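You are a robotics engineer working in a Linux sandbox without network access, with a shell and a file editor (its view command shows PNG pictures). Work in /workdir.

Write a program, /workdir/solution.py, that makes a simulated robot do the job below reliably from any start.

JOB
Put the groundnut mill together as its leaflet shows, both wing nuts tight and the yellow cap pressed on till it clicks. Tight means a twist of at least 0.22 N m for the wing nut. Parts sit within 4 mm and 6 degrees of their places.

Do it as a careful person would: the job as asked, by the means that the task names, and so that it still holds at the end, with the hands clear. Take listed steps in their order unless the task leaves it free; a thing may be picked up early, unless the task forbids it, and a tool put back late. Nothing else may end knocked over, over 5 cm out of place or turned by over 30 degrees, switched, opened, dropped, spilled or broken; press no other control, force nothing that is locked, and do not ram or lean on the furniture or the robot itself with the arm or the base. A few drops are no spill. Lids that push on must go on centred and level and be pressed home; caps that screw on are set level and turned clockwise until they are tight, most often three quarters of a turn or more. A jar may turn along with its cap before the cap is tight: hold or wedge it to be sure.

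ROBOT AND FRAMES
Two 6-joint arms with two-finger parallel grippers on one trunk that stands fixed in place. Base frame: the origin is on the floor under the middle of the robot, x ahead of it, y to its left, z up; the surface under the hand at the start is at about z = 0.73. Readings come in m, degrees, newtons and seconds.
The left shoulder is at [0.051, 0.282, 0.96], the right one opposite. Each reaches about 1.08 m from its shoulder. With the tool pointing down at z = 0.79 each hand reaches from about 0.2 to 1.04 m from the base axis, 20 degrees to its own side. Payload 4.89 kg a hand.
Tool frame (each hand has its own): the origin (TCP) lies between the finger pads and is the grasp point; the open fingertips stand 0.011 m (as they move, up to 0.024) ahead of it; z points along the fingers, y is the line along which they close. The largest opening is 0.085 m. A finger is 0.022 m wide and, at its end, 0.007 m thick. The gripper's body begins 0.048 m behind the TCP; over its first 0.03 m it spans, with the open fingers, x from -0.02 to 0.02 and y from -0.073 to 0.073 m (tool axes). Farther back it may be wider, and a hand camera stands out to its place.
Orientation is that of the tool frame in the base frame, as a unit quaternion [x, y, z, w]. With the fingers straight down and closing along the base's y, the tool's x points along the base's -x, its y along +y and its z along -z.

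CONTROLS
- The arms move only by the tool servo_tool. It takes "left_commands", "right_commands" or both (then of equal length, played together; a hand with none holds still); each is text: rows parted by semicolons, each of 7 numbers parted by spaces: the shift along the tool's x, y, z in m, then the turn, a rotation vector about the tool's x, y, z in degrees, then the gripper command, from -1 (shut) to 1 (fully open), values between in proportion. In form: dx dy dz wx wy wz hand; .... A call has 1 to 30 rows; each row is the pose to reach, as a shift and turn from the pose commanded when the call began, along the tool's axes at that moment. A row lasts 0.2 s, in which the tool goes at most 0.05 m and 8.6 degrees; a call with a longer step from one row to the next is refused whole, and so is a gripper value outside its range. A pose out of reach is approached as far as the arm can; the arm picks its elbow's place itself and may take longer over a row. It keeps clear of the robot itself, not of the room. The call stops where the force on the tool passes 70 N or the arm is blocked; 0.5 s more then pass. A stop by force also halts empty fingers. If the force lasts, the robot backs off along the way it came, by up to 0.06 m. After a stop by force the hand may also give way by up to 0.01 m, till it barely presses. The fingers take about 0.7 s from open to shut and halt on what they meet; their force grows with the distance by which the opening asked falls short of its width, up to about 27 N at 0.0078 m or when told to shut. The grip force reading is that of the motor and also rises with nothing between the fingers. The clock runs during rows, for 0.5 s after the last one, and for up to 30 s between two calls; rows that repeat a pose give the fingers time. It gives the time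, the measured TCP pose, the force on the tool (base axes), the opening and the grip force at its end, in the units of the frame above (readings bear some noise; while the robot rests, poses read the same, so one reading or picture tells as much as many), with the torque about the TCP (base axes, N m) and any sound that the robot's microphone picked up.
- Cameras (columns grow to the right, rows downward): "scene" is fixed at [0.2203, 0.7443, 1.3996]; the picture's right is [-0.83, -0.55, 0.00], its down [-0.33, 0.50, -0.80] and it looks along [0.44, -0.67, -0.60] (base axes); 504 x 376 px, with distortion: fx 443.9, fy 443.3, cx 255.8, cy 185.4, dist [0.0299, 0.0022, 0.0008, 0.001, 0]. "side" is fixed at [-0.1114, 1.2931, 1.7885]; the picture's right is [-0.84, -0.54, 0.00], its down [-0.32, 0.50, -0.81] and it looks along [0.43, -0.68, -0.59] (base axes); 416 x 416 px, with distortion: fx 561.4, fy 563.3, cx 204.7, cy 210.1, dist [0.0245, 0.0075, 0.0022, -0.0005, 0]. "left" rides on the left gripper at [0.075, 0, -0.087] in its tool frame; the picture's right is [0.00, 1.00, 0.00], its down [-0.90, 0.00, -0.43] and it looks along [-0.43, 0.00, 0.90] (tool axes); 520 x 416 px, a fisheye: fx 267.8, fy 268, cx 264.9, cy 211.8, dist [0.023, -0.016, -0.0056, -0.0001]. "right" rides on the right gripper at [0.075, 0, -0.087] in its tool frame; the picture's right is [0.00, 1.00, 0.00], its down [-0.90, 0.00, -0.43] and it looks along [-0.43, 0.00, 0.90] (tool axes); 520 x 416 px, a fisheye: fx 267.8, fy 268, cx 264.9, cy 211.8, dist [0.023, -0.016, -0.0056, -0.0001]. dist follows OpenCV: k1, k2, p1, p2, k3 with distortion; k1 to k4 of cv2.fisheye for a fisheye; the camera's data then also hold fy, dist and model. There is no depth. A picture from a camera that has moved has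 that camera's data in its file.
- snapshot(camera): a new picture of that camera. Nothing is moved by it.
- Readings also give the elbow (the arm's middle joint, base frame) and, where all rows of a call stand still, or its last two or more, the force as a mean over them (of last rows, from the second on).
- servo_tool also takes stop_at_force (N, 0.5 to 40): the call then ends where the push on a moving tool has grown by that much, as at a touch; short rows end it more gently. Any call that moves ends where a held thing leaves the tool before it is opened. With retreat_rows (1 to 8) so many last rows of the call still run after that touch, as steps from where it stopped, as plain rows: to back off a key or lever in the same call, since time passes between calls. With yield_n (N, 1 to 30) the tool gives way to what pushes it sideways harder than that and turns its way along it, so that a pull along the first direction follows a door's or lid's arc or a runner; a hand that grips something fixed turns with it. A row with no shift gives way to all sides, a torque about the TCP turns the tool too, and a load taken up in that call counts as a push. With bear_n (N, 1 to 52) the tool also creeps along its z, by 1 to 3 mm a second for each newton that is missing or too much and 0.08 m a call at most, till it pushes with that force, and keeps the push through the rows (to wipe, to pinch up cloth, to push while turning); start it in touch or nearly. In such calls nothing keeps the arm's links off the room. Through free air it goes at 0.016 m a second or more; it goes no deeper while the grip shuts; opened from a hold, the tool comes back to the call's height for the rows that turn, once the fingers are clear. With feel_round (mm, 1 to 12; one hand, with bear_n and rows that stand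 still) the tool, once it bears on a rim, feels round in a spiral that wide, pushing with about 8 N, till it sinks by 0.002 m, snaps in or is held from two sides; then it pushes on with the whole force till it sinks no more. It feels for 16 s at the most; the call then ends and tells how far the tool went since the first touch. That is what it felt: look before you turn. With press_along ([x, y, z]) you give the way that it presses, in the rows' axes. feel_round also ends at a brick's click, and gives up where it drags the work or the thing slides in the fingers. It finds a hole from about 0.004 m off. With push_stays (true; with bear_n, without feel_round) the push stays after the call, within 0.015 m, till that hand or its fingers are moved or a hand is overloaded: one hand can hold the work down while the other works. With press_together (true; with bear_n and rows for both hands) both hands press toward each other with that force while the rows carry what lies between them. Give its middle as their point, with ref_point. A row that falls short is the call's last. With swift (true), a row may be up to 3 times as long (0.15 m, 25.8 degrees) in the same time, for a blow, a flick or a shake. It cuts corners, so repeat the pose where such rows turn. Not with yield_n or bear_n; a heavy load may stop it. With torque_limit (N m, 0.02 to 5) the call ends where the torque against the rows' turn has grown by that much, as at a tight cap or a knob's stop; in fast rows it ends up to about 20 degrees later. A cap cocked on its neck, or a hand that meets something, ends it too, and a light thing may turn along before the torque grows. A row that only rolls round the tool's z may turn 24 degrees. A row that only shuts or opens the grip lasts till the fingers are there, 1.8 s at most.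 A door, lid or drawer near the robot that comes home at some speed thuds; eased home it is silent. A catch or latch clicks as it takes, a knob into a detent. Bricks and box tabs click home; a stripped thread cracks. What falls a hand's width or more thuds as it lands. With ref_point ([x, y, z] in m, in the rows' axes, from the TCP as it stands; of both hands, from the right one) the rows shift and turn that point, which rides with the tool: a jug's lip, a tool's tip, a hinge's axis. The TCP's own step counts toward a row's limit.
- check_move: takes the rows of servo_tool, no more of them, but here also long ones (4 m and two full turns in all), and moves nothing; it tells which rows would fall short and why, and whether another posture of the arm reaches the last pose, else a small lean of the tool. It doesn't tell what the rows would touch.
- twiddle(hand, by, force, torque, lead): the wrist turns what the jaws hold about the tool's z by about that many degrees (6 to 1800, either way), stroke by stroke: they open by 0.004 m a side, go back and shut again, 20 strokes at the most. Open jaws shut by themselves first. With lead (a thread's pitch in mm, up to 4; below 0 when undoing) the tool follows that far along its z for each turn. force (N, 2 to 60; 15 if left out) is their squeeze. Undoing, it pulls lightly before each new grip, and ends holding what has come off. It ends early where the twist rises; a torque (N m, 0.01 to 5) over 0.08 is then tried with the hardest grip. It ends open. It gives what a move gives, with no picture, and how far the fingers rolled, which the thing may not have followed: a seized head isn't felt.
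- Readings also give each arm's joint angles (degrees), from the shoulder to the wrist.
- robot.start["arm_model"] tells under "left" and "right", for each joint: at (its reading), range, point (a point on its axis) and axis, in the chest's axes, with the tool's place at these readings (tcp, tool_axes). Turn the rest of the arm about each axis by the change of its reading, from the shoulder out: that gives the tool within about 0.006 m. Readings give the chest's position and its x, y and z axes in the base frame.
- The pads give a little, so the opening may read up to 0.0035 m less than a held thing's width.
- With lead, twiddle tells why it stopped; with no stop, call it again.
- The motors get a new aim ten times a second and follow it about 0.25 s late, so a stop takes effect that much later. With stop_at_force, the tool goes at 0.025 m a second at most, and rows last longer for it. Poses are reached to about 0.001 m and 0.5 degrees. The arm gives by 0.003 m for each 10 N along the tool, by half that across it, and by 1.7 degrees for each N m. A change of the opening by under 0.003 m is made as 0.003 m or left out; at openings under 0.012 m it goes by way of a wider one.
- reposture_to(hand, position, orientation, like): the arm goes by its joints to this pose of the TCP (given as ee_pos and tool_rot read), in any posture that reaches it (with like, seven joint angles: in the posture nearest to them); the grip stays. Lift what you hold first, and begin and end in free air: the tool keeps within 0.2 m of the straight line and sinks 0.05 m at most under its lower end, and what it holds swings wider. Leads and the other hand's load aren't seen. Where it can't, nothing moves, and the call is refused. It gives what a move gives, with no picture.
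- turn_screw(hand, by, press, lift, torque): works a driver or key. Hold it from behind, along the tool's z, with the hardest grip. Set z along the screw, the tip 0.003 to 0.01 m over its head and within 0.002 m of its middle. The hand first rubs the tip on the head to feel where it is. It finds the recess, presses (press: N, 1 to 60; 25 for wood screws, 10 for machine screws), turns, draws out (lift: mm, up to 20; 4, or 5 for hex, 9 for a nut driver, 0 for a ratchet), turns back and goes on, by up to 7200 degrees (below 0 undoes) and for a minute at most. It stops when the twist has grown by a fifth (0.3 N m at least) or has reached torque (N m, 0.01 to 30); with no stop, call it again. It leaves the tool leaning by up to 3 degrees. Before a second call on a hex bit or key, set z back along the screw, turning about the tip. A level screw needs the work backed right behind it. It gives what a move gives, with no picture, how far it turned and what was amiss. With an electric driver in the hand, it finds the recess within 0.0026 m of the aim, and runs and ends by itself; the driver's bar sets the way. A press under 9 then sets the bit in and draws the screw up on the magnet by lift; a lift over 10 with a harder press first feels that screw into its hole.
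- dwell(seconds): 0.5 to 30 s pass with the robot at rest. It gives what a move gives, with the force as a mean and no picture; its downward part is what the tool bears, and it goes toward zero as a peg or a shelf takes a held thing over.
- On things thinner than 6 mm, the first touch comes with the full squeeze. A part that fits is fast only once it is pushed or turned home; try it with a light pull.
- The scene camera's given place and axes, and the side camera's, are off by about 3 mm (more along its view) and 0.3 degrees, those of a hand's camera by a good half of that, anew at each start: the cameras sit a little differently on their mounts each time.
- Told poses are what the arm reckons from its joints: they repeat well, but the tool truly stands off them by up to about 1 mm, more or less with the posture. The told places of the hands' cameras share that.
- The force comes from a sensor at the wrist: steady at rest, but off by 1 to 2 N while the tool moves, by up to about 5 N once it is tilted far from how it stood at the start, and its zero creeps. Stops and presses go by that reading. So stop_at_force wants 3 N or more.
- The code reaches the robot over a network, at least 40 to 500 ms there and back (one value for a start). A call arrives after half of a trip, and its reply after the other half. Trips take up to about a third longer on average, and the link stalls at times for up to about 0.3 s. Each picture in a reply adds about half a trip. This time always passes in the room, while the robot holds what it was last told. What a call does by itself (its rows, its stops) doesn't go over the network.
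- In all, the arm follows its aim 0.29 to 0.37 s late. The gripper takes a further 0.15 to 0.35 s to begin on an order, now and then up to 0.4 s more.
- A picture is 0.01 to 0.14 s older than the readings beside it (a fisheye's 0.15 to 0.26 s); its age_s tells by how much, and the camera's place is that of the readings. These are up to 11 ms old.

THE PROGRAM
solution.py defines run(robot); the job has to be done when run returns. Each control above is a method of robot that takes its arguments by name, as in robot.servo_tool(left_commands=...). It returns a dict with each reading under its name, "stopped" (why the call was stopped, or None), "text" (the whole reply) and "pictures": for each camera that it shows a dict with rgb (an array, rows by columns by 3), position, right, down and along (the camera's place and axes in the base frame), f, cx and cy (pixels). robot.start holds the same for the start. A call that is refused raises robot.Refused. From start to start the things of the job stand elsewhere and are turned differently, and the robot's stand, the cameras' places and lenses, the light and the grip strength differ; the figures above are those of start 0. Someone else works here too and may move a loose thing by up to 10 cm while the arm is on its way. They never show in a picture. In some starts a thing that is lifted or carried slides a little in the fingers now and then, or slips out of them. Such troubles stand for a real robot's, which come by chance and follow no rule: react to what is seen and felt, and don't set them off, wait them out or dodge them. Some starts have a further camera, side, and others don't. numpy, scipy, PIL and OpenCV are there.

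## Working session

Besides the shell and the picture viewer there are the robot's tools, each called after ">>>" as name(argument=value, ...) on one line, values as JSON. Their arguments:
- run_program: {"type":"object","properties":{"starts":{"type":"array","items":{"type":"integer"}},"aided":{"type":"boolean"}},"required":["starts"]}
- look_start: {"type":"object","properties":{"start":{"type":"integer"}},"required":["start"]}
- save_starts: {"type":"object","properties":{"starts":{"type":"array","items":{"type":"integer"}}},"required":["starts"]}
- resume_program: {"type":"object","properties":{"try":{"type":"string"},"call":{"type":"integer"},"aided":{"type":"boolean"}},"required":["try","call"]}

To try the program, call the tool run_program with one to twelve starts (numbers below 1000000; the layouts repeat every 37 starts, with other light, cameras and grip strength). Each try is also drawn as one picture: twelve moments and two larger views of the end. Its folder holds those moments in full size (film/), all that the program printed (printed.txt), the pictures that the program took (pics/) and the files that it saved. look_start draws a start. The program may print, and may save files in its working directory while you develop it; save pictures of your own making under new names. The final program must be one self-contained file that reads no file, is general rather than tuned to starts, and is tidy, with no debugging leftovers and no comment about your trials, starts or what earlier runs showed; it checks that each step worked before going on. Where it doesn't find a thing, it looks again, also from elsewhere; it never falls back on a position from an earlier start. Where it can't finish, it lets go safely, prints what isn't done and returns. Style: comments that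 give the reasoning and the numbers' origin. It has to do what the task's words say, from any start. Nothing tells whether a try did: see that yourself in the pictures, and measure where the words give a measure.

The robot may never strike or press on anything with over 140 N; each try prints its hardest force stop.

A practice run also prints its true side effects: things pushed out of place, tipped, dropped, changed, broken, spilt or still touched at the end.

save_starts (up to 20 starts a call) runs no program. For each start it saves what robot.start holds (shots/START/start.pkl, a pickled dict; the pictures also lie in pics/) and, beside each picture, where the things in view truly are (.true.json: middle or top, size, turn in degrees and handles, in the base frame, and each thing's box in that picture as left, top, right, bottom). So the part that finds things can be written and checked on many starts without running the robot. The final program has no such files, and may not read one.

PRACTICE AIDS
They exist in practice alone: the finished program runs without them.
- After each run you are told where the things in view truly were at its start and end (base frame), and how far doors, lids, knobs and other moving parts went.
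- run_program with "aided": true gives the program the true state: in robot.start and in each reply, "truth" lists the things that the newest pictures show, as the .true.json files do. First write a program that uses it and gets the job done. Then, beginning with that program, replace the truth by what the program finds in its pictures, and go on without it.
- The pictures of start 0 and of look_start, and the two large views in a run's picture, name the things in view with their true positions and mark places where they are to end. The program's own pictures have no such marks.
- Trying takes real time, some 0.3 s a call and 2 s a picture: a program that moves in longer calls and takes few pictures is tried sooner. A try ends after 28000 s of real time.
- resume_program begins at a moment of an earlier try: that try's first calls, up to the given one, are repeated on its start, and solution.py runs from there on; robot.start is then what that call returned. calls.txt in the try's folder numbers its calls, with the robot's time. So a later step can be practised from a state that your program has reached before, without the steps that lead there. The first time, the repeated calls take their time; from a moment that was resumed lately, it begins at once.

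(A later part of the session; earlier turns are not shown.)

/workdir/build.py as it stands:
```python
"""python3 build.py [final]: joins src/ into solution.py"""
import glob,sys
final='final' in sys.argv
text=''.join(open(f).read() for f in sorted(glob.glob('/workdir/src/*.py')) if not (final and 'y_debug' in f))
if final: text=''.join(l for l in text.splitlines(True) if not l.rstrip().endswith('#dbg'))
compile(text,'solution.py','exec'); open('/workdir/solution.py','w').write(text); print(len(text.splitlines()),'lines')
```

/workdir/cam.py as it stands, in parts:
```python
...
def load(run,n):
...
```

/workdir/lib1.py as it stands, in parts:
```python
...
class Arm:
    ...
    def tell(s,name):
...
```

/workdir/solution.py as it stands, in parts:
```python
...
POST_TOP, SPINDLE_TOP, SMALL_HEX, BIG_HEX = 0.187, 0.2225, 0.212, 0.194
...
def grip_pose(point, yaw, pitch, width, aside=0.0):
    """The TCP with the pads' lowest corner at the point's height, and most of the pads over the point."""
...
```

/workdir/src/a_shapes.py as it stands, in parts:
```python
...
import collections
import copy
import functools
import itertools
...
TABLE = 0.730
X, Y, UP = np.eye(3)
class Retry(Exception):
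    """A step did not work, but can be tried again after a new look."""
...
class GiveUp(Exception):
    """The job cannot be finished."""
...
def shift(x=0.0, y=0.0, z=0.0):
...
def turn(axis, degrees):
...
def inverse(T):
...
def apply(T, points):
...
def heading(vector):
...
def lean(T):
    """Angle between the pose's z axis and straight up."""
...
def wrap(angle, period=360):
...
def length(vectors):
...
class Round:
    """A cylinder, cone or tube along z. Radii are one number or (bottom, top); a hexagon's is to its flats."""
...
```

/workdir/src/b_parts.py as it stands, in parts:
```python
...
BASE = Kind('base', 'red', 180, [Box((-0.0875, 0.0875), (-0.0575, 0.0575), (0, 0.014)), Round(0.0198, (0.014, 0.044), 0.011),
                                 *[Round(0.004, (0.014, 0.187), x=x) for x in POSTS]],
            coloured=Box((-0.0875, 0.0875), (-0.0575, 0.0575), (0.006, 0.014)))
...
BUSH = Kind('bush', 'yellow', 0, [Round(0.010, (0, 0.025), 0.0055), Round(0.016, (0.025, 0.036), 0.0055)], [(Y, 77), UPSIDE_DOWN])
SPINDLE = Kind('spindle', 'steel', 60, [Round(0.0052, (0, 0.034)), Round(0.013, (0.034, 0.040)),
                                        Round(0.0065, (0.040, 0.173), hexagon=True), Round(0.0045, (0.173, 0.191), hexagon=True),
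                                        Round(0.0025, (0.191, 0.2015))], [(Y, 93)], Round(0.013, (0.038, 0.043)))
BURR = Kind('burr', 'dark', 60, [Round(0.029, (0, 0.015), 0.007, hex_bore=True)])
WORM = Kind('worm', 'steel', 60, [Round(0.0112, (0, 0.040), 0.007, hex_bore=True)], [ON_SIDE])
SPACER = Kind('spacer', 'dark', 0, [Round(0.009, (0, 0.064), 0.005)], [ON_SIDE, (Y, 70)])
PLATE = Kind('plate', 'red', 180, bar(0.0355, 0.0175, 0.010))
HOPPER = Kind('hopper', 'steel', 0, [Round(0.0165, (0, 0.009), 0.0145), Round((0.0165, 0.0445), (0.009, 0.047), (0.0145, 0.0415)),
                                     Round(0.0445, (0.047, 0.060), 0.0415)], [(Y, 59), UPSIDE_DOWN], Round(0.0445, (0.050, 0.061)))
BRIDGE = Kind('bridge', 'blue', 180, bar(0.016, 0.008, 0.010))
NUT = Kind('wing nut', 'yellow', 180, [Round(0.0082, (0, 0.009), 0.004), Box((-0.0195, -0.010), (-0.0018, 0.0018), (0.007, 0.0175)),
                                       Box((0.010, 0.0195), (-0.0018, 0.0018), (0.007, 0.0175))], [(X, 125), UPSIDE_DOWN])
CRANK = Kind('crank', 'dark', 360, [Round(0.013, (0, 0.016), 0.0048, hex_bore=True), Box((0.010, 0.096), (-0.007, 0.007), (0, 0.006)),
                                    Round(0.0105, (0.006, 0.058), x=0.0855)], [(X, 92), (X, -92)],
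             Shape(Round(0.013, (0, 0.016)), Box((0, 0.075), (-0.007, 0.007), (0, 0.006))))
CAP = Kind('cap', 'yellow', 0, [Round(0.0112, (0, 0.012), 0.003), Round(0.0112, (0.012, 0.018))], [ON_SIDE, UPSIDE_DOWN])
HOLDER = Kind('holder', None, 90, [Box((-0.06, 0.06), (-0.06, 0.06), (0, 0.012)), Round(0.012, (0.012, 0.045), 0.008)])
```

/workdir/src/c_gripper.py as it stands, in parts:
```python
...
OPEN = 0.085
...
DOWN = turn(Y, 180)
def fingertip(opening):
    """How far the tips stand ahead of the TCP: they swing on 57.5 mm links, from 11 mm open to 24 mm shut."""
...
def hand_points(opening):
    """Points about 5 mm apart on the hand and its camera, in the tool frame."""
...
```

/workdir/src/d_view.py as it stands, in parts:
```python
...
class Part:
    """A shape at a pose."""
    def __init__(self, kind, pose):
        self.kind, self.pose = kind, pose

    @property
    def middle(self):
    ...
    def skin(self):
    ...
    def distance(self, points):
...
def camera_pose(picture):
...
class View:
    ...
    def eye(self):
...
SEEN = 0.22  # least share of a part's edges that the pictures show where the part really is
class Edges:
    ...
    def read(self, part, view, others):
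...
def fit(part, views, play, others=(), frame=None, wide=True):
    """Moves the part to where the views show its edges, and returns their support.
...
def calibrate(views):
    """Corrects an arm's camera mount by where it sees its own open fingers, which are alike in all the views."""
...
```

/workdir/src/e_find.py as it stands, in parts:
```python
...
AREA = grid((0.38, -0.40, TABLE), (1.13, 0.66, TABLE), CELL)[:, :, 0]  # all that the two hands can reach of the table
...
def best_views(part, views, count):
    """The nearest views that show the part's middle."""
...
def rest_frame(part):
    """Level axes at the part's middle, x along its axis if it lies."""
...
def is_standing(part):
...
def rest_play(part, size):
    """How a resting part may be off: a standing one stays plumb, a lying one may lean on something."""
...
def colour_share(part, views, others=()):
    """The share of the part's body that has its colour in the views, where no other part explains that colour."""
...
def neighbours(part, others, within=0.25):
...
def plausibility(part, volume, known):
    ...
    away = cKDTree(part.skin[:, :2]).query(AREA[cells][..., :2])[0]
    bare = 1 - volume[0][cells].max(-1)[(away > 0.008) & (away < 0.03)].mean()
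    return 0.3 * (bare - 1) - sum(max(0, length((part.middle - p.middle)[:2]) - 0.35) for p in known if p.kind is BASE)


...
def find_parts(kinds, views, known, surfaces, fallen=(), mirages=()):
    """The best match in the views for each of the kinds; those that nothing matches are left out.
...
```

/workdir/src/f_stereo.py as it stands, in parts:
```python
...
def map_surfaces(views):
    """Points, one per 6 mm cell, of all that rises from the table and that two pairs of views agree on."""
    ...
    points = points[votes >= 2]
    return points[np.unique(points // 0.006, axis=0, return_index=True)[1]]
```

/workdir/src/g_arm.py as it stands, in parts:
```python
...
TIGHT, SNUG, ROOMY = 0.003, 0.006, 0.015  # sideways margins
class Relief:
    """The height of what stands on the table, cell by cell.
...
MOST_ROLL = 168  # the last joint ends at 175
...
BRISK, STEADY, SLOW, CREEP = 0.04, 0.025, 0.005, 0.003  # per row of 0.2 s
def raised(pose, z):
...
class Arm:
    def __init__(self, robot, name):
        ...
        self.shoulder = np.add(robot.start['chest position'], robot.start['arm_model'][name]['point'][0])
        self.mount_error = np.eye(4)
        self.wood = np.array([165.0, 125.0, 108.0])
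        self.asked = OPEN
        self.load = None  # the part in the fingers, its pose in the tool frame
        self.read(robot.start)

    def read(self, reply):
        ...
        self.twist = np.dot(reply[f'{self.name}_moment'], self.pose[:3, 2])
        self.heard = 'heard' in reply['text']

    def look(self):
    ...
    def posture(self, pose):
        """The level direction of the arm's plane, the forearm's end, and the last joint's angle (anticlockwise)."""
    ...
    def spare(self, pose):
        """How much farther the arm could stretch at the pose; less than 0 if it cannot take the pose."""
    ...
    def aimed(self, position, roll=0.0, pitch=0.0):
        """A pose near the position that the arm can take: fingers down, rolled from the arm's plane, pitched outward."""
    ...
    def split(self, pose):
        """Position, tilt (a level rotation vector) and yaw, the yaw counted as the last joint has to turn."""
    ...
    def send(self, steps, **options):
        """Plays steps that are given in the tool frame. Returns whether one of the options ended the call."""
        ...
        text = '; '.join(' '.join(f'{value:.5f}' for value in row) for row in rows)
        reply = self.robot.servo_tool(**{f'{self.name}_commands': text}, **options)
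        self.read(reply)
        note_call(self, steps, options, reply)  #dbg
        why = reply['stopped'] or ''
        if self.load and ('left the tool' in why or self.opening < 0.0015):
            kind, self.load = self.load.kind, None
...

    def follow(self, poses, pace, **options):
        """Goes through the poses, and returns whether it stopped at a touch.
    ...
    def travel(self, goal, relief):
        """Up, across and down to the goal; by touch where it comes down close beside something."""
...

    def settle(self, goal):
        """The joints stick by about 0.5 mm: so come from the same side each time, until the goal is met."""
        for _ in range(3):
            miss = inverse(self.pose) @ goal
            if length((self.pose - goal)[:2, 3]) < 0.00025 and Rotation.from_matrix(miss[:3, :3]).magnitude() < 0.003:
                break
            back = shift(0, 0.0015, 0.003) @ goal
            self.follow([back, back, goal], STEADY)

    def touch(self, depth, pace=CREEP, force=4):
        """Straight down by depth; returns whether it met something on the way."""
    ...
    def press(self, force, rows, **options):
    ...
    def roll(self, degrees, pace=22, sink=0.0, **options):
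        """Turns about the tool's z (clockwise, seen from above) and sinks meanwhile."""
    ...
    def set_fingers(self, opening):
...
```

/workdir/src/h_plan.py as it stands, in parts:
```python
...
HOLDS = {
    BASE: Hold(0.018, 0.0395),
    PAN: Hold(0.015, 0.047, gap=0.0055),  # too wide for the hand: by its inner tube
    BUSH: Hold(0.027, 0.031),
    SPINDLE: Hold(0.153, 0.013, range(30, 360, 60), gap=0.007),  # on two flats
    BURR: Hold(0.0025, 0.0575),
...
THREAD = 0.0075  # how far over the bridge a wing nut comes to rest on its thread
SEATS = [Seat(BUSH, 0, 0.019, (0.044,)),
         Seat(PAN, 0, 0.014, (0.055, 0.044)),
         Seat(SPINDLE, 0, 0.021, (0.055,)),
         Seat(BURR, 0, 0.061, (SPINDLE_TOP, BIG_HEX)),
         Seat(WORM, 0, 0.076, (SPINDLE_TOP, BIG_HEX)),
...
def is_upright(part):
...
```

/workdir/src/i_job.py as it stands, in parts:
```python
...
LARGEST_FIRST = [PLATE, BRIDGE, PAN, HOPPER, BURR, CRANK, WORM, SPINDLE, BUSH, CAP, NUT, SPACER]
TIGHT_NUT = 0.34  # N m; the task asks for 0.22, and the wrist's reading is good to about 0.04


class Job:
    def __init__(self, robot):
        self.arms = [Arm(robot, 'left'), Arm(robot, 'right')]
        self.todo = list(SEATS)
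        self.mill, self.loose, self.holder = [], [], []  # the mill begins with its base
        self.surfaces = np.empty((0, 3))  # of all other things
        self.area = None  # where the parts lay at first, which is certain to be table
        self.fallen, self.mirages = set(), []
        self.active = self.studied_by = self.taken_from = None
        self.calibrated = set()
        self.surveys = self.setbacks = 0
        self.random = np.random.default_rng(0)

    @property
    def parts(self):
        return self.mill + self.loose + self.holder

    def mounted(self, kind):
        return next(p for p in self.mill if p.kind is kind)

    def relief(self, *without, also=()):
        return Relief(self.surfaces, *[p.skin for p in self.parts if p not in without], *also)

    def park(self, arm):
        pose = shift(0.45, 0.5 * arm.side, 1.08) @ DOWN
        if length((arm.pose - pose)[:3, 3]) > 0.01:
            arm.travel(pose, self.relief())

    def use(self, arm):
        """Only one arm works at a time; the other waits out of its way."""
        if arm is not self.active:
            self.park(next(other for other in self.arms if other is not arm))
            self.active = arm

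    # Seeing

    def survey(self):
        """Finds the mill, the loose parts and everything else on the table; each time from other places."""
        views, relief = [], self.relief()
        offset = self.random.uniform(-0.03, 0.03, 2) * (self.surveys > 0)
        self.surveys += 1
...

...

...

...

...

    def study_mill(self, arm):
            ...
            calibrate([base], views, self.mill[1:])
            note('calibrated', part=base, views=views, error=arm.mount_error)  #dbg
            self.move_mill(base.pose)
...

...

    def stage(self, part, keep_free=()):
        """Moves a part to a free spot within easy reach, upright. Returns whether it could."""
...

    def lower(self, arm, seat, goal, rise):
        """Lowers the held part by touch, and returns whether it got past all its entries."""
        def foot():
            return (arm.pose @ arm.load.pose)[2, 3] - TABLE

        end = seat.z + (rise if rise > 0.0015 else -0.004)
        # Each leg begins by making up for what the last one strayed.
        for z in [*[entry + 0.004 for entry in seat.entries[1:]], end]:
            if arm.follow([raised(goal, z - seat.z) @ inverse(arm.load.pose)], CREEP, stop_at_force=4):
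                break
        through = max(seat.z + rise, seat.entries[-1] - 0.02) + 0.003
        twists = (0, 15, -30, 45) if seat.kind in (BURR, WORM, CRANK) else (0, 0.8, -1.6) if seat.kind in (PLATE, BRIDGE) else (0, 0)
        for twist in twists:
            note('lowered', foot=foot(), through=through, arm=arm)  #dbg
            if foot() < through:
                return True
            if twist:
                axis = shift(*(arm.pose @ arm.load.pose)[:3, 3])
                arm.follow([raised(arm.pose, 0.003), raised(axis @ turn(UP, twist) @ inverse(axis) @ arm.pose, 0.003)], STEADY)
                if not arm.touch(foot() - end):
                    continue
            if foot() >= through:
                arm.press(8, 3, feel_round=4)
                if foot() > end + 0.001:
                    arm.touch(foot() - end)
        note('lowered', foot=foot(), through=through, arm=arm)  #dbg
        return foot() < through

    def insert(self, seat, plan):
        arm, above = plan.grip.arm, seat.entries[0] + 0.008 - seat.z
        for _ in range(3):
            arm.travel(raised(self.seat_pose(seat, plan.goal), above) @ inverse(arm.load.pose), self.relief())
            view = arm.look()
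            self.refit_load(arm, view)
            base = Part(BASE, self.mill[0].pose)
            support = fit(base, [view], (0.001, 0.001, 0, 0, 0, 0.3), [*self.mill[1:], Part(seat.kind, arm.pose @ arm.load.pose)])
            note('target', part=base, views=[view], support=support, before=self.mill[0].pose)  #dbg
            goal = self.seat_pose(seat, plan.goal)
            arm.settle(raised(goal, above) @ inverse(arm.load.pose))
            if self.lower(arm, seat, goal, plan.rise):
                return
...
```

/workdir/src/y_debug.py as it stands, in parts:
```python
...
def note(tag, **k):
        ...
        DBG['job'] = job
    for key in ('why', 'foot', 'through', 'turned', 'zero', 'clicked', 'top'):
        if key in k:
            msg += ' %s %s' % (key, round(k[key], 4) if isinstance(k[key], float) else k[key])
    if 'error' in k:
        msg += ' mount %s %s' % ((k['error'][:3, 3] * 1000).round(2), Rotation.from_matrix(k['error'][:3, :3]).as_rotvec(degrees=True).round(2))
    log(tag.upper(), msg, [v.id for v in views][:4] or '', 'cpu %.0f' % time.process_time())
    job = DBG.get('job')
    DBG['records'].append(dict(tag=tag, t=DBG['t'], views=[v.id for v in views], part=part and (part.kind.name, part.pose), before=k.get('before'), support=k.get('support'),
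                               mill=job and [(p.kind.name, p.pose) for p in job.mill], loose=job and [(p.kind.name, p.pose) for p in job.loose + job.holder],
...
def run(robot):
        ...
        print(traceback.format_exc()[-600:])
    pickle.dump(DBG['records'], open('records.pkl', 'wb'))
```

View /workdir/v/a.png

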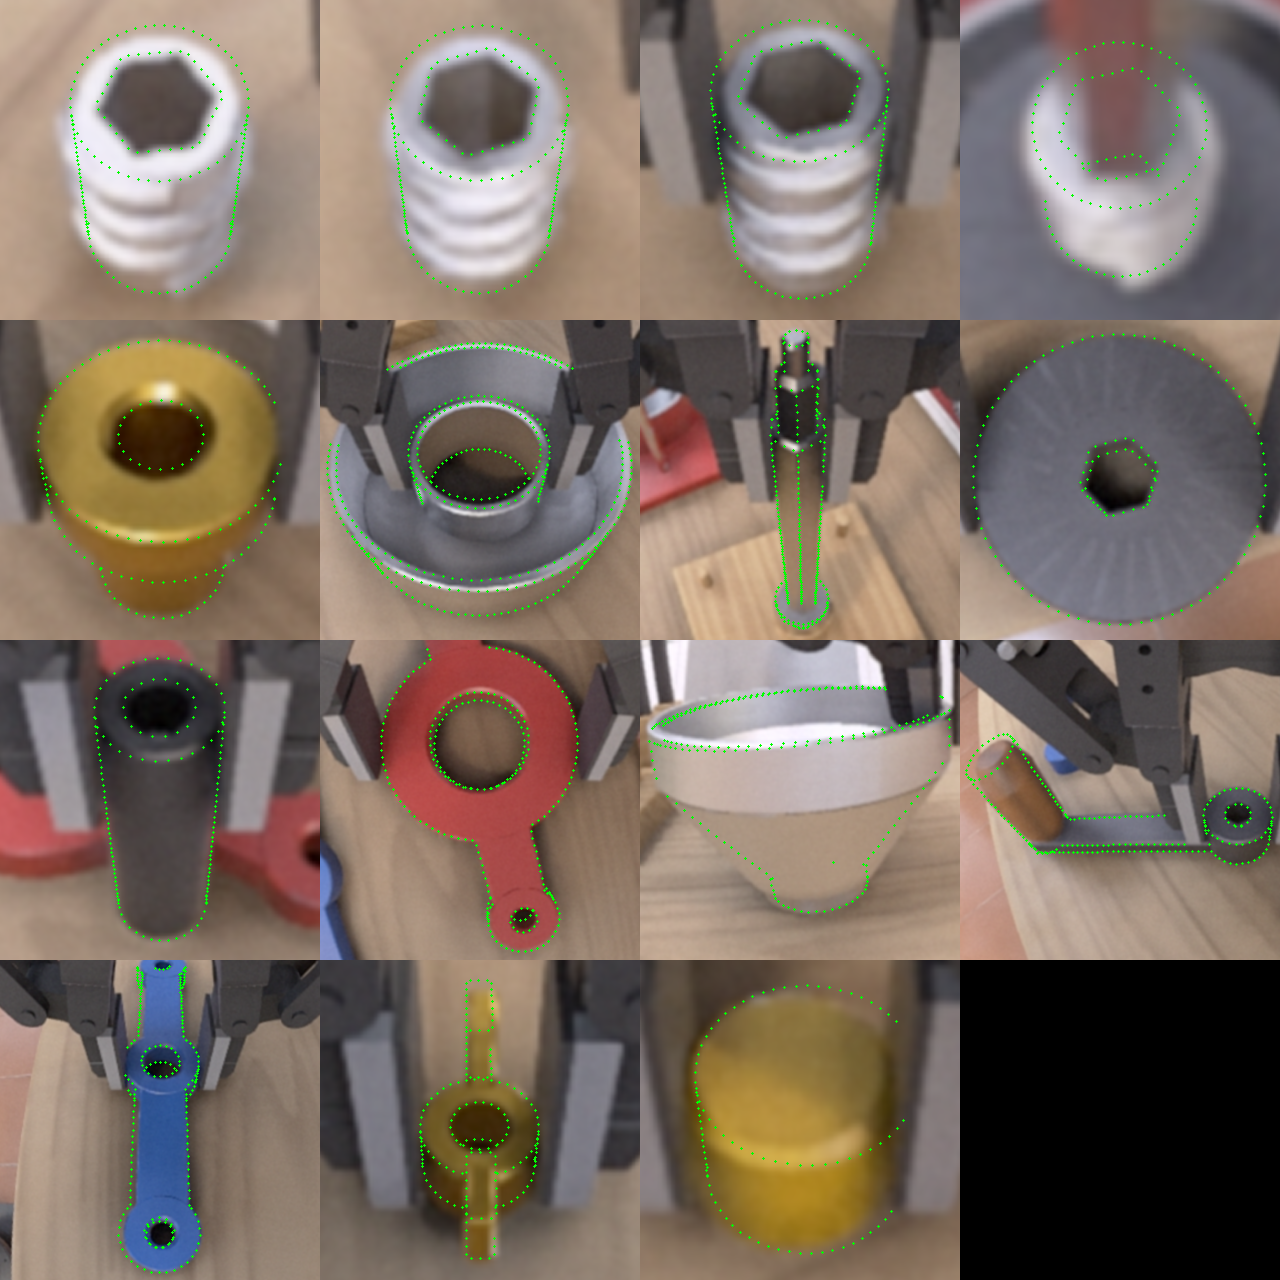

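```bash
cd /workdir && python3 - <<'E'
def sub(p,*pairs):
    s=open(p).read()
    for a,b in pairs:
        assert s.count(a)==1,(p,a,s.count(a))
        s=s.replace(a,b)
    open(p,'w').write(s)
sub('src/b_parts.py',("[Round(0.0112, (0, 0.040), 0.007, hex_bore=True)]","[Round(0.0103, (0, 0.040), 0.007, hex_bore=True)]"))
sub('src/f_stereo.py',("""    return points[np.unique(points // 0.006, axis=0, return_index=True)[1]]
""","""    points = points[np.unique(points // 0.006, axis=0, return_index=True)[1]]
    return points[cKDTree(points).query(points, k=[7], distance_upper_bound=0.015)[0][:, 0] < 1]  # a few stray points are noise
"""))
sub('src/e_find.py',("""    bare = 1 - volume[0][cells].max(-1)[(away > 0.008) & (away < 0.03)].mean()
    return 0.3 * (bare - 1) - sum(""","""    ring = (away > 0.008) & (away < 0.03)
    for other in neighbours(part, known, 0.15):
        ring &= cKDTree(other.skin[:, :2]).query(AREA[cells][..., :2])[0] > 0.008
    covered = volume[0][cells].max(-1)[ring].sum() / (ring.sum() + 1)
    return -0.3 * covered - sum("""))
sub('src/g_arm.py',("""        self.mount_error = np.eye(4)
""",""),("""        self.read(robot.start)
""","""        self.snapped = False
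        self.read(robot.start)
        self.mount = inverse(self.pose) @ camera_pose(robot.start['pictures'][name])
"""),("""        self.heard = 'heard' in reply['text']
""","""        self.snapped |= 'snap' in reply['text'] or 'click' in reply['text']
"""),("""        reply = self.robot.servo_tool(**{f'{self.name}_commands': text}, **options)
""","""        try:
            reply = self.robot.servo_tool(**{f'{self.name}_commands': text}, **options)
        except self.robot.Refused as why:
            raise Retry(f'a move was refused ({why})')
"""),('''    def settle(self, goal):
        """The joints stick by about 0.5 mm: so come from the same side each time, until the goal is met."""
        for _ in range(3):
            miss = inverse(self.pose) @ goal
            if length((self.pose - goal)[:2, 3]) < 0.00025 and Rotation.from_matrix(miss[:3, :3]).magnitude() < 0.003:
                break
            back = shift(0, 0.0015, 0.003) @ goal
            self.follow([back, back, goal], STEADY)
''','''    def settle(self, goal, point):
        """Brings a point of the tool frame exactly over where the goal has it.

        The joints have about 0.5 mm of slack, so the hand comes from the same side and from above each time.
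        """
        target = apply(goal, point)
        for _ in range(3):
            back = shift(0, 0.002, 0.008) @ goal
            self.follow([back, back, raised(goal, 0.006), goal], STEADY)
            miss = target - apply(self.pose, point)
            note('settle', miss=miss)  #dbg
            if length(miss[:2]) < 0.0004:
                break
            goal = shift(*miss) @ self.pose

    def lift(self, height):
        self.send([inverse(self.pose) @ raised(self.pose, z) for z in np.linspace(0, height, 2 + int(height / 0.01))[1:]])
'''))
sub('src/y_debug.py',("error=arm.mount_error","mount=arm.mount"),("'why', 'foot'","'why', 'miss', 'colour', 'foot'"),
("""    if 'error' in k:
        msg += ' mount %s %s' % ((k['error'][:3, 3] * 1000).round(2), Rotation.from_matrix(k['error'][:3, :3]).as_rotvec(degrees=True).round(2))
""",""),("    pickle.dump(DBG['records'], open('records.pkl', 'wb'))","    pickle.dump(DBG['records'], open('records.pkl', 'wb'))\n    log('END')"),
("support=k.get('support'),","support=k.get('support'), extra={a: b for a, b in k.items() if isinstance(b, (float, str, bool))},"))

s=open('src/i_job.py').read()
i=s.index('class Job:')
s=s[:i]+'''class Job:
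    def __init__(self, robot):
        self.arms = [Arm(robot, 'left'), Arm(robot, 'right')]
        self.done = 0  # how many of the seats are finished
        self.mill, self.loose, self.holder = [], [], []  # the mill begins with its base
        self.surfaces = np.empty((0, 3))  # of all other things
        self.area = None  # where the parts lay at first, which is certain to be table
        self.fallen, self.mirages = set(), []
        self.active = self.studied_by = self.taken_from = self.seen_in_hand = None
        self.seat_in_doubt = False
        self.surveys = self.setbacks = 0
        self.random = np.random.default_rng(0)

    @property
    def parts(self):
        return self.mill + self.loose + self.holder

    def mounted(self, kind):
        return next(p for p in self.mill if p.kind is kind)

    def relief(self, *without, also=()):
        return Relief(self.surfaces, *[p.skin for p in self.parts if p not in without], *also)

    def park(self, arm):
        pose = shift(0.45, 0.5 * arm.side, 1.08) @ DOWN
        if length((arm.pose - pose)[:3, 3]) > 0.01:
            arm.travel(pose, self.relief())

    def use(self, arm):
        """Only one arm works at a time; the other waits out of its way."""
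        if arm is not self.active:
            self.park(next(other for other in self.arms if other is not arm))
            self.active = arm

    # Seeing

    def survey(self):
        """Finds the mill, the loose parts and everything else on the table; each time from other places."""
        views, relief = [], self.relief()
        offset = self.random.uniform(-0.03, 0.03, 2) * (self.surveys > 0)
        for arm in sorted(self.arms, key=lambda a: a is not self.active):
            self.use(arm)
            arm.asked = OPEN
            for x, y, yaw, pitch in STATIONS[arm.name]:
                pose = shift(*offset + (x, y), STATION_HEIGHT) @ turn(UP, yaw) @ turn(Y, -pitch) @ DOWN
                arm.travel(pose, relief)
                views.append(arm.look())
                arm.follow([shift(x=0.04) @ pose], BRISK)
                views.append(arm.look())
            if not self.surveys:
                calibrate([view for view in views if view.arm is arm])
        self.surveys += 1
        note('survey', views=views)  #dbg
        surfaces, views = map_surfaces(views), views[::2]
        self.find_mill(views, surfaces)
        self.find_loose(views, surfaces)
        # The parts' models are more exact than the stereo points on them, which scatter by some millimetres.
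        near_parts = Relief(*[p.skin for p in self.parts]).height(surfaces, ROOMY)
        surfaces = surfaces[(near_parts < TABLE + 0.001) | (surfaces[:, 2] > near_parts + 0.03)]
        self.surfaces = np.vstack([surfaces + 0.004 * way for way in (X, -X, Y, -Y)])
        if self.area is None:
            self.area = Delaunay([p.middle[:2] for p in self.parts])
        self.studied_by = None
        note('found', job=self)  #dbg

    def find_mill(self, views, surfaces):
        if self.mill and self.refit_mill(best_views(self.mill[0], views, 4), 0.003):
            return
        found = find_parts([BASE], views, [], surfaces)
        if not found:
            raise Retry('the base is not to be seen')
        if not self.mill:
            self.mill = found
        else:
            self.move_mill(min((found[0].pose @ turn(UP, a) for a in (0, 180)), key=lambda T: -T[:3, 0] @ self.mill[0].pose[:3, 0]))

    def find_loose(self, views, surfaces):
        wanted = sorted((seat.kind for seat in SEATS[len(self.mill) - 1:]), key=LARGEST_FIRST.index)
        self.loose = find_parts(wanted, views, self.mill, surfaces, self.fallen, self.mirages)
        for spindle in self.loose:
            if spindle.kind is SPINDLE and is_upright(spindle):
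                tries = [Part(HOLDER, shift(*spindle.pose[:2, 3], TABLE) @ turn(UP, yaw)) for yaw in range(0, 90, 10)]
                near = best_views(tries[0], views, 4)
                self.holder = [max(tries, key=lambda holder: fit(holder, near, (0, 0, 0, 0, 0, 4), neighbours(holder, self.loose)))]

    def move_mill(self, base_pose):
        move = base_pose @ inverse(self.mill[0].pose)
        for part in self.mill:
            part.pose = move @ part.pose

    def refit_mill(self, views, play):
        base = Part(BASE, self.mill[0].pose)
        support = fit(base, views, (play, play, 0, 0, 0, 400 * play), self.mill[1:])
        note('mill', part=base, views=views, support=support, before=self.mill[0].pose)  #dbg
        if support > SEEN:
            self.move_mill(base.pose)
        return support > SEEN

    def look_round(self, arm, point):
        """Two views from opposite sides of a point, so that what the camera's mount is off by cancels out."""
        self.use(arm)
        arm.asked = OPEN
        way = np.copysign(1, arm.posture(arm.pose)[2])
        relief = self.relief()
        pose = arm.aimed(point, 85 * way)
        # The hand sweeps a circle 0.1 m in radius, its fingers one of 0.055 m.
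        ring = np.vstack([apply(pose @ turn(UP, a), hand_points(OPEN)[::5]) for a in range(0, 360, 20)])
        arm.travel(arm.aimed(pose[:3, 3] + max(0, relief.lift(ring, ROOMY) + 0.012) * UP, 85 * way), relief)
        views = [arm.look()]
        arm.roll(180 * way)
        return views + [arm.look()]

    def study_mill(self, arm):
        top = max(p.skin[:, 2].max() for p in self.mill)
        views = self.look_round(arm, (*self.mill[0].pose[:2, 3], top + 0.045))
        self.studied_by = None
        if not self.refit_mill(views, 0.002):
            raise Retry('the base is not where it was')
        # The bush and the spindle have play, and the spindle turns.
        for part in self.mill[-1:] + [p for p in self.mill[:-1] if p.kind is SPINDLE]:
            if part.kind in (BUSH, SPINDLE) and (part is self.mill[-1] or CRANK not in [p.kind for p in self.mill]):
                before = part.pose
                support = self.refit(part, views, (0.0007, 0.0007, 0, 0, 0, 6 * (part.kind is SPINDLE)))
                note('axis', part=part, views=views, support=support, before=before)  #dbg
        self.studied_by = arm
        return views

    def study_toppled(self, part):
        """A toppled part may lean at any angle, which far views do not tell."""
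        arm = min(self.arms, key=lambda a: length(a.shoulder - part.middle))
        views = self.look_round(arm, part.middle + 0.07 * UP)
        others, frame = neighbours(part, self.parts, 0.2), rest_frame(part)
        tries = [Part(part.kind, frame @ turn(Y, a) @ inverse(frame) @ part.pose) for a in (0, 15, -15)]
        support, pose = max(((fit(p, views, rest_play(p, 0.003), others, frame), p.pose) for p in tries), key=lambda f: f[0])
        before, part.pose, part.studied = part.pose, pose, True
        note('toppled', part=part, views=views, support=support, before=before)  #dbg
        if support < SEEN:
            self.mirages.append(Part(part.kind, before))
            raise Retry(f'the {part.kind.name} is not where it was')

    def refit(self, part, views, play, frame=None):
        """Fits a known part anew, if the views show it; a hexagon is tried at three turns."""
        others = neighbours(part, self.parts, 0.2)
        tries = [Part(part.kind, part.pose @ turn(UP, a)) for a in ((0, 20, -20) if part.kind.period == 60 and play[5] else (0,))]
        support, pose = max(((fit(p, views, play, others, frame), p.pose) for p in tries), key=lambda f: f[0])
        if support > SEEN:
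            part.pose = pose
        return support

    def fit_in_hand(self, arm, view, pose, wide):
        """Support and pose (tool frame) of the held part; it can slide along the pads and swing between them."""
        part = Part(arm.load.kind, arm.pose @ pose)
        play = np.array((0.001, 0.0004, 0.001, 1.5 if part.kind is HOPPER else 0.4, 1.0, 0.5 * (part.kind.period > 60)))
        frame = arm.pose @ shift(z=fingertip(arm.opening) - 0.005)
        return fit(part, [view], play * (1 + 2 * wide), self.mill, frame, wide), inverse(arm.pose) @ part.pose

    def check_load(self, arm, view):
        """Follows a slide in the fingers, as the change since the picture at the grip: the model's errors cancel in that."""
        still, slid = (self.fit_in_hand(arm, view, self.seen_in_hand, wide) for wide in (False, True))
        support, pose = slid if slid[0] > still[0] + 0.04 else still
        before = arm.pose @ arm.load.pose  #dbg
        if support > SEEN:
            arm.load.pose, self.seen_in_hand = pose @ inverse(self.seen_in_hand) @ arm.load.pose, pose
        note('load', part=Part(arm.load.kind, arm.pose @ arm.load.pose), views=[view], support=support, before=before, arm=arm, why='%.2f/%.2f' % (still[0], slid[0]))  #dbg
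        if support <= SEEN:
            raise Retry(f'the {arm.load.kind.name} has shifted in the fingers')

    def check_base(self, view, held):
        base = Part(BASE, self.mill[0].pose)
        support = fit(base, [view], (0.001, 0.001, 0, 0, 0, 0.3), [*self.mill[1:], held])
        note('target', part=base, views=[view], support=support, before=self.mill[0].pose)  #dbg
        if support < SEEN or length(base.middle - self.mill[0].middle) > 0.003:
            raise Retry('the base is not where it was')

    def find_in_seat(self, seat, views, near=None):
        """The part that the views show in the seat, or None. Without a pose to start near, each of its turns is tried."""
        others, period = self.mill[:self.done + 1], seat.kind.period
        yaws = range(0, period, 20) if near is None and seat.kind in (NUT, CRANK) else (0,)
        drops = (0, THREAD / 2, THREAD) if near is None and seat.kind is NUT else (0,)
        tries = [Part(seat.kind, raised(self.seat_pose(seat, near), -drop) @ turn(UP, yaw)) for yaw in yaws for drop in drops]
        play = (0.0007, 0.0007, 0.0015, 0, 0, 6 * (period > 0))
        support, part = max(((fit(p, views, play, others, p.pose), p) for p in tries), key=lambda f: f[0])
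        note('seated', part=part, views=views, support=support, before=self.seat_pose(seat, near), colour=float(colour_share(part, views)))  #dbg
        return part if support > SEEN else None

    # Handling

    def grips(self, part, rough=False, also=()):
        """Grips on a part. The working arm is preferred; after setbacks chance has a say, so that they do not repeat."""
        if any(burdens(other, part) for other in neighbours(part, self.loose, 0.15)):
            return []
        return [grip._replace(cost=grip.cost + 0.7 * (grip.arm is not self.active) + self.setbacks * self.random.random() / 2)
                for grip in find_grips(self.arms, part, self.relief(part, also=also), rough)]

    def take(self, part, planner):
        """Plans, looks at the part from just over the grip, plans again if it lies otherwise, and takes it.

        Returns the plan, or None if there is none.
        """
        if not is_standing(part) and not part.studied:
            self.study_toppled(part)
        for _ in range(5):
            plan = planner(part)
            if plan is None:
                return None
            grip, arm = plan.grip, plan.grip.arm
            note('plan', plan=plan, part=part)  #dbg
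            if self.studied_by is not arm and plan.goal[2, 3] > TABLE + 0.01:
                self.study_mill(arm)
                continue
            self.use(arm)
            arm.asked = grip.opening
            arm.travel(raised(grip.pose, grip.hover), self.relief())
            before, view = part.pose, arm.look()
            support = self.refit(part, [view], (0.002, 0.002, 0, 0, 0, rest_play(part, 0.002)[5]), rest_frame(part))
            note('hover', part=part, views=[view], support=support, before=before)  #dbg
            if support <= SEEN:
                self.mirages.append(part)
                raise Retry(f'the {part.kind.name} is not where it was')
            moved = part.pose @ inverse(before)
            if length(apply(moved, part.middle) - part.middle) < 0.003 and Rotation.from_matrix(moved[:3, :3]).magnitude() < 0.06:
                break
        else:
            raise Retry(f'the {part.kind.name} cannot be made out')
        self.close_on(arm, moved @ grip.pose, grip)
        if part in self.loose:
            self.loose.remove(part)
            self.taken_from = moved @ grip.pose @ grip.held.pose
            arm.load = Part(part.kind, inverse(arm.pose) @ self.taken_from)
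            arm.load.pose[1, 3] = grip.held.pose[1, 3]  # the fingers centre it between them
            view = arm.look()
            support, self.seen_in_hand = self.fit_in_hand(arm, view, arm.load.pose, wide=False)
            note('gripped', views=[view], part=Part(part.kind, arm.pose @ arm.load.pose), support=support, arm=arm, before=arm.pose @ self.seen_in_hand)  #dbg
        return plan

    def close_on(self, arm, pose, grip):
        """From over the pose down to it, and shuts the fingers."""
        height = arm.pose[2, 3] - pose[2, 3]
        arm.settle(raised(pose, height), np.zeros(3))
        if arm.touch(arm.pose[2, 3] - pose[2, 3], SLOW, 5) and arm.pose[2, 3] > pose[2, 3] + 0.003:
            raise Retry(f'the fingers came down on something at the {grip.held.kind.name}')
        arm.set_fingers(0.0)
        if abs(arm.opening - grip.width) > 0.004 or arm.opening < 0.0015:
            arm.set_fingers(grip.opening)
            raise Retry(f'the fingers did not get the {grip.held.kind.name}')

    def let_go(self, arm, opening):
        """Opens the fingers and lifts them clear. Returns the part, at the pose at which it was let go."""
        part, arm.load = Part(arm.load.kind, arm.pose @ arm.load.pose), None
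        arm.set_fingers(opening)
        arm.lift(0.025)
        return part

    def put_down(self, arm, goal):
        arm.travel(raised(goal, 0.02) @ inverse(arm.load.pose), self.relief())
        arm.touch(0.035)
        part = self.let_go(arm, min(round(arm.opening + 0.014, 3), OPEN))
        if lean(part.pose) > 12:
            self.fallen.add(part.kind)
            return self.survey()
        part.pose = shift(*goal[:3, 3]) @ turn(UP, heading(goal[:3, 0]))
        self.loose.append(part)

'''+s[s.index('    def stage(self'):s.index('    def lower(self')]+'''    def lower(self, arm, seat, goal, rise):
        """Lowers the held part by touch, and returns whether it got well past all its entries."""
        def foot():
            return (arm.pose @ arm.load.pose)[2, 3] - TABLE

        end, low_enough = seat.z + (rise if rise > 0.0015 else -0.004), seat.z + rise + 0.003
        through = max(low_enough, seat.entries[-1] - 0.02)
        # Each leg begins by making up for what the last one strayed.
        for z in [*[entry + 0.004 for entry in seat.entries[1:]], end]:
            if arm.follow([raised(goal, z - seat.z) @ inverse(arm.load.pose)], CREEP, stop_at_force=4):
                break
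        twists = iter((15, -30, 45) if seat.kind in (BURR, WORM, CRANK) else (0.8, -1.6) if seat.kind in (PLATE, BRIDGE) else (0,))
        for _ in range(8):
            note('lowered', foot=foot(), through=low_enough, arm=arm)  #dbg
            start = foot()
            if start < low_enough:
                return True
            if start > through:
                arm.press(8, 3, feel_round=4)
            if foot() > end + 0.001:
                arm.touch(foot() - end, force=4 if foot() > through else 8)
            if foot() > start - 0.003:
                twist = next(twists, None)
                if twist is None or foot() < through:
                    break
                arm.lift(0.003)
                self.turn_load(arm, twist)
                arm.touch(foot() - end)
        note('lowered', foot=foot(), through=through, arm=arm)  #dbg
        return foot() < through

    def turn_load(self, arm, degrees):
        """Turns the held part about its own upright axis."""
        axis = shift(*(arm.pose @ arm.load.pose)[:3, 3])
        arm.follow([axis @ turn(UP, a) @ inverse(axis) @ arm.pose for a in np.linspace(0, degrees, 2 + int(abs(degrees) / 5))[1:]], STEADY)

    def insert(self, seat, plan):
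        arm, above = plan.grip.arm, seat.entries[0] + 0.008 - seat.z
        for _ in range(3):
            arm.travel(raised(self.seat_pose(seat, plan.goal), above) @ inverse(arm.load.pose), self.relief())
            view = arm.look()
            self.check_load(arm, view)
            self.check_base(view, Part(seat.kind, arm.pose @ arm.load.pose))
            goal = self.seat_pose(seat, plan.goal)
            arm.settle(raised(goal, above) @ inverse(arm.load.pose), arm.load.pose[:3, 3])
            if self.lower(arm, seat, goal, plan.rise):
                return
        raise Retry(f'the {seat.kind.name} does not go in')

    def tighten(self, nut):
        """Runs a wing nut down in half turns, then tightens it in small steps against the wrist's reading."""
        grips = [g for g in find_grips(self.arms, nut, self.relief(nut)) if lean(g.pose) > 179]
        if not grips:
            raise Retry('there is no way to take the wing nut on its post')
        grip = min(grips, key=lambda g: g.cost + 5 * (g.arm is not self.studied_by) - g.arm.posture(g.pose)[2] / 100)
        arm = grip.arm
        self.use(arm)
        arm.asked = grip.opening
        arm.travel(raised(grip.pose, 0.025), self.relief())
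        self.seat_in_doubt = True
        self.close_on(arm, grip.pose, grip)
        seated = TABLE + self.seat.z - THREAD
        turned, zero, lowest = 0.0, arm.twist, arm.pose[2, 3] + seated - nut.pose[2, 3] + 0.0005

        def regrip():
            """Half a turn back the wings stand as before."""
            arm.set_fingers(WINGS_FREE)
            arm.roll(-180, sink=arm.pose[2, 3] - lowest if turned > 500 else 0.0)
            arm.set_fingers(0.0)
            if abs(arm.opening - HOLDS[NUT].width) > 0.004:
                arm.set_fingers(WINGS_FREE)
                raise Retry('the fingers lost the wing nut')

        # It is pressed lightly until the thread has caught, and turned more slowly toward the end.
        while turned < 3600:
            before = arm.posture(arm.pose)[2]
            if before < -15:
                regrip()
                continue
            stroke = min(180, before + 160)
            stopped = arm.roll(stroke, 22 if turned < 1500 else 9, PITCH * stroke / 360, torque_limit=0.12, **{'bear_n': 4} if turned < 500 else {})
            turned += before - arm.posture(arm.pose)[2]
            note('stroke', arm=arm, turned=turned, zero=zero)  #dbg
            if stopped and abs(arm.twist - zero) > 0.08:
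                break
        for _ in range(60):
            if abs(arm.twist - zero) > TIGHT_NUT:
                break
            if arm.posture(arm.pose)[2] < -MOST_ROLL + 4:
                regrip()
            arm.roll(3)
            note('inch', arm=arm, zero=zero)  #dbg
        tight = abs(arm.twist - zero) > TIGHT_NUT
        note('tight', arm=arm, zero=float(arm.twist - zero), turned=turned)  #dbg
        arm.set_fingers(WINGS_FREE)
        arm.lift(0.03)
        if not tight:
            raise Retry('the wing nut does not get tight')
        seen = self.find_in_seat(self.seat, self.study_mill(arm))
        if seen is None or seen.pose[2, 3] > seated + 0.004:
            raise Retry('the wing nut is not down on the bridge')
        nut.pose, self.seat_in_doubt = seen.pose, False

    def press_cap(self, cap):
        """Presses the cap home with the shut fingertips; its catch takes about 14 N."""
        arm = self.active
        arm.set_fingers(0.0)
        over = arm.aimed((*cap.pose[:2, 3], cap.pose[2, 3] + CAP.height + fingertip(0) + 0.008), arm.posture(arm.pose)[2])
        arm.travel(over, self.relief())
        arm.touch(0.018)
        for force in (24, 34):
            arm.press(force, 10)
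            top = arm.pose[2, 3] - fingertip(0) - TABLE
            note('pressed', arm=arm, clicked=arm.snapped, top=top)  #dbg
            if arm.snapped:
                break
        arm.lift(0.04)
        if not arm.snapped and abs(top - CAP_HOME) > 0.0015:
            self.seat_in_doubt = True
            raise Retry('the cap has not clicked')

    def fill(self, seat):
        """One move toward filling the seat: puts its part in, or brings that where it can be taken from."""
        def urgency(part):
            others = [p for p in self.loose if p.kind is not part.kind]
            return not any(burdens(part, p) for p in neighbours(part, others, 0.15)), min([1, *[p.distance(part.skin).min() for p in others]])

        candidates = sorted((p for p in self.loose if p.kind is seat.kind), key=urgency)
        if not candidates:
            self.fallen.add(seat.kind)
            self.mirages, self.seat_in_doubt = self.mirages[-1:], True
            raise Retry(f'the {seat.kind.name} is not to be seen')
        for part in candidates:
            plan = self.take(part, lambda p: self.seating_plan(p, seat))
            if plan:
                break
        else:
            if not any(self.stage(part) for part in candidates):
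                self.make_room(candidates[0])
            return
        arm, self.seat_in_doubt = plan.grip.arm, True
        arm.snapped = False
        self.insert(seat, plan)
        if seat.kind is CRANK:
            self.turn_load(arm, wrap(heading(self.mill[0].pose[:3, 0]) - heading((arm.pose @ arm.load.pose)[:3, 0]), 180))
        part = self.let_go(arm, plan.grip.opening)
        near = part.pose
        part.pose = self.seat_pose(seat, near)
        self.mill.append(part)
        if self.find_in_seat(seat, self.study_mill(arm), near) is None:
            raise Retry(f'the {seat.kind.name} is not in its seat')
        self.seat_in_doubt = False

    @property
    def seat(self):
        return SEATS[self.done]

    def advance(self):
        if len(self.mill) == 1 and not is_in_reach(self.arms, self.mill[0].pose):
            self.bring_mill_near()
        elif len(self.mill) == self.done + 1:
            self.fill(self.seat)
        else:
            if self.seat.kind is NUT:
                self.tighten(self.mill[-1])
            elif self.seat.kind is CAP:
                self.press_cap(self.mill[-1])
            self.done += 1
            self.setbacks = 0

    def recover(self):
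        """Frees the hands, and has a new look at everything."""
        for arm in self.arms:
            if arm.load:
                self.put_down(arm, self.taken_from)
        if self.seat_in_doubt:
            try:
                part = self.find_in_seat(self.seat, self.study_mill(self.active))
            except Retry:
                self.survey()
                part = self.find_in_seat(self.seat, self.study_mill(self.active))
            self.mill[self.done + 1:], self.seat_in_doubt = [part] * (part is not None), False
            if part:
                return
        self.survey()

    def run(self):
        step = self.survey
        for _ in range(150):
            try:
                step()
                if self.done == len(SEATS):
                    return
                step = self.advance
            except Retry as trouble:
                print(f'Trying again: {trouble}.')
                note('retry', why=str(trouble))  #dbg
                if isinstance(trouble, Slipped):
                    self.fallen.add(trouble.kind)
                self.setbacks += 1
                if self.setbacks > 5:
                    raise GiveUp(trouble)
                step = self.recover
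        raise GiveUp('it takes too many moves')

    def finish(self):
        """Puts down what a hand still holds, and takes both hands out of the way."""
        for arm in sorted(self.arms, key=lambda a: a is not self.active):
            with contextlib.suppress(Retry):
                if arm.load:
                    self.put_down(arm, self.taken_from)
            with contextlib.suppress(Retry):
                arm.load = None
                arm.set_fingers(OPEN)
                self.park(arm)


def run(robot):
    job = Job(robot)
    try:
        job.run()
        print('The mill is together.')
    except GiveUp as why:
        print(f'Not done, because {why}. Still to mount:', ', '.join(seat.kind.name for seat in SEATS[job.done:]))
    job.finish()
'''
s=s.replace("TIGHT_NUT = 0.34","PITCH = 0.0013  # of the posts' thread\nWINGS_FREE = 0.048  # an opening at which the fingers pass round a wing nut\nCAP_HOME = 0.2318  # the cap's top over the table, once it has clicked\nTIGHT_NUT = 0.34")
open('src/i_job.py','w').write(s)
sub('src/a_shapes.py',("import copy\n","import contextlib\nimport copy\n"))
sub('src/d_view.py',("""        self.kind, self.pose = kind, pose
""","""        self.kind, self.pose = kind, pose
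        self.studied = False  # seen from close by
"""))
E
grep -n "click\|snap" runs/024_start39/log.txt | head; grep -n "calibrated\|todo" src/*.py; python3 build.py
```

```text
838:1485.5    . 696 l 3 [0.7007 0.1712 0.9709] roll -0.9 tilt 0.3 w 0.0220 F [0.2, -0.5, 0.4] tw 0.01 ['bear_n', 'press_along', 'feel_round'] ['the left tool went since the first touch: [0.0028, -0.0004, -0.0085]', 'heard: snap', 'stopped in row 3 (left hand): it sank and bears again, or is held from two sides; the commanded pose is now the measured one']
848:1499.7 PRESSED  clicked False top 0.2318  cpu 44
850:1502.4 PRESSED  clicked False top 0.2317  cpu 44
1888 lines
```

```bash
cd /workdir && cat >> tools_edit.py <<'E'
def sub(p,*pairs):
    p='/workdir/src/'+p if '/' not in p else p
    s=open(p).read()
    for a,b in pairs:
        assert s.count(a)==1,(p,a,s.count(a))
        s=s.replace(a,b)
    open(p,'w').write(s)
E
python3 - <<'E'
from tools_edit import sub
sub('g_arm.py',("'snap' in reply['text'] or 'click' in reply['text']","'heard: snap' in reply['text']"))
sub('i_job.py',("""        grips = [g for g in find_grips(self.arms, nut, self.relief(nut)) if lean(g.pose) > 179]
        if not grips:
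            raise Retry('there is no way to take the wing nut on its post')
        grip = min(grips, key=lambda g: g.cost + 5 * (g.arm is not self.studied_by) - g.arm.posture(g.pose)[2] / 100)
        arm = grip.arm
        self.use(arm)
        arm.asked = grip.opening
        arm.travel(raised(grip.pose, 0.025), self.relief())
        self.seat_in_doubt = True
        self.close_on(arm, grip.pose, grip)
""","""        hold, arm = HOLDS[NUT], self.active
        poses = [nut.pose @ grip_pose((0, 0, hold.height), yaw, 0, hold.width) for yaw in hold.yaws]
        pose = max(poses, key=lambda p: (arm.spare(p) > -1, arm.posture(p)[2]))
        arm.asked = round(hold.width + 2 * hold.gap, 3)
        arm.travel(raised(pose, 0.015), self.relief())
        self.seat_in_doubt = True
        self.close_on(arm, pose, NUT, hold.width)
"""),("""    def close_on(self, arm, pose, grip):
        \"\"\"From over the pose down to it, and shuts the fingers.\"\"\"
        height = arm.pose[2, 3] - pose[2, 3]
        arm.settle(raised(pose, height), np.zeros(3))
""","""    def close_on(self, arm, pose, kind, width):
        \"\"\"From over the pose down to it, and shuts the fingers.\"\"\"
        opening = arm.asked
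        arm.settle(raised(pose, arm.pose[2, 3] - pose[2, 3]), np.zeros(3))
"""),("at the {grip.held.kind.name}')\n        arm.set","at the {kind.name}')\n        arm.set"),
("""        if abs(arm.opening - grip.width) > 0.004 or arm.opening < 0.0015:
            arm.set_fingers(grip.opening)
            raise Retry(f'the fingers did not get the {grip.held.kind.name}')""","""        if abs(arm.opening - width) > 0.004 or arm.opening < 0.0015:
            arm.set_fingers(opening)
            raise Retry(f'the fingers did not get the {kind.name}')"""),
("self.close_on(arm, moved @ grip.pose, grip)","self.close_on(arm, moved @ grip.pose, part.kind, grip.width)"),
("abs(arm.opening - HOLDS[NUT].width) > 0.004","abs(arm.opening - hold.width) > 0.004"),
("""        if self.seat_in_doubt:
            try:
                part = self.find_in_seat(self.seat, self.study_mill(self.active))
            except Retry:
                self.survey()
                part = self.find_in_seat(self.seat, self.study_mill(self.active))
""","""        if self.seat_in_doubt:
            spot = shift(*self.seat_pose(self.seat)[:2, 3], TABLE + POST_TOP) @ DOWN
            arm = max(self.arms, key=lambda a: min(a.spare(spot), 0.03) + 0.005 * (a is self.active))
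            try:
                part = self.find_in_seat(self.seat, self.study_mill(arm))
            except Retry:
                self.survey()
                part = self.find_in_seat(self.seat, self.study_mill(arm))
"""))
E
python3 build.py && python3 -m pyflakes solution.py 2>/dev/null | head; cat > summ.py <<'E'
"""python3 summ.py RUN [v]: one short report for each start of a run"""
import sys,glob,re
for d in sorted(glob.glob(f'/workdir/runs/{sys.argv[1]}_*'),key=lambda d:int(d.split('start')[-1])):
    try: L=open(d+'/log.txt').read().split('\n')
    except OSError: print(d,'no log'); continue
    ev=[]; feel=0; cur=''
    for l in L:
        w=l.split()
        if len(w)<2: continue
        if w[1]=='.':
            if 'feel_round' in l: feel+=1
            if 'heard: thud' in l: ev.append(f'thud@{w[0][:-2]}({cur})')
            continue
        if w[1]=='PLAN': cur=w[2]
        if w[1]=='RETRY': ev.append('\n    %s R: %s;'%(w[0][:-2],re.sub(r' +cpu.*','',l.split(' why ')[1])[:90]))
        if w[1]=='TIGHT': ev.append('nut(%s)'%re.sub(r' +cpu.*','',l.split('TIGHT')[1]).strip().replace('turned ','').replace('zero ',''))
        if 'Error' in l: ev.append('\n    '+l[:200])
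    t=[l.split()[0] for l in L if l.split()[1:2]==['END']]
    print(d.split('start')[-1],'t',t,'feel',feel,open(d+'/printed.txt').read().strip().split('\n')[-1][:110],' '.join(ev))
E
```

```text
1887 lines
```

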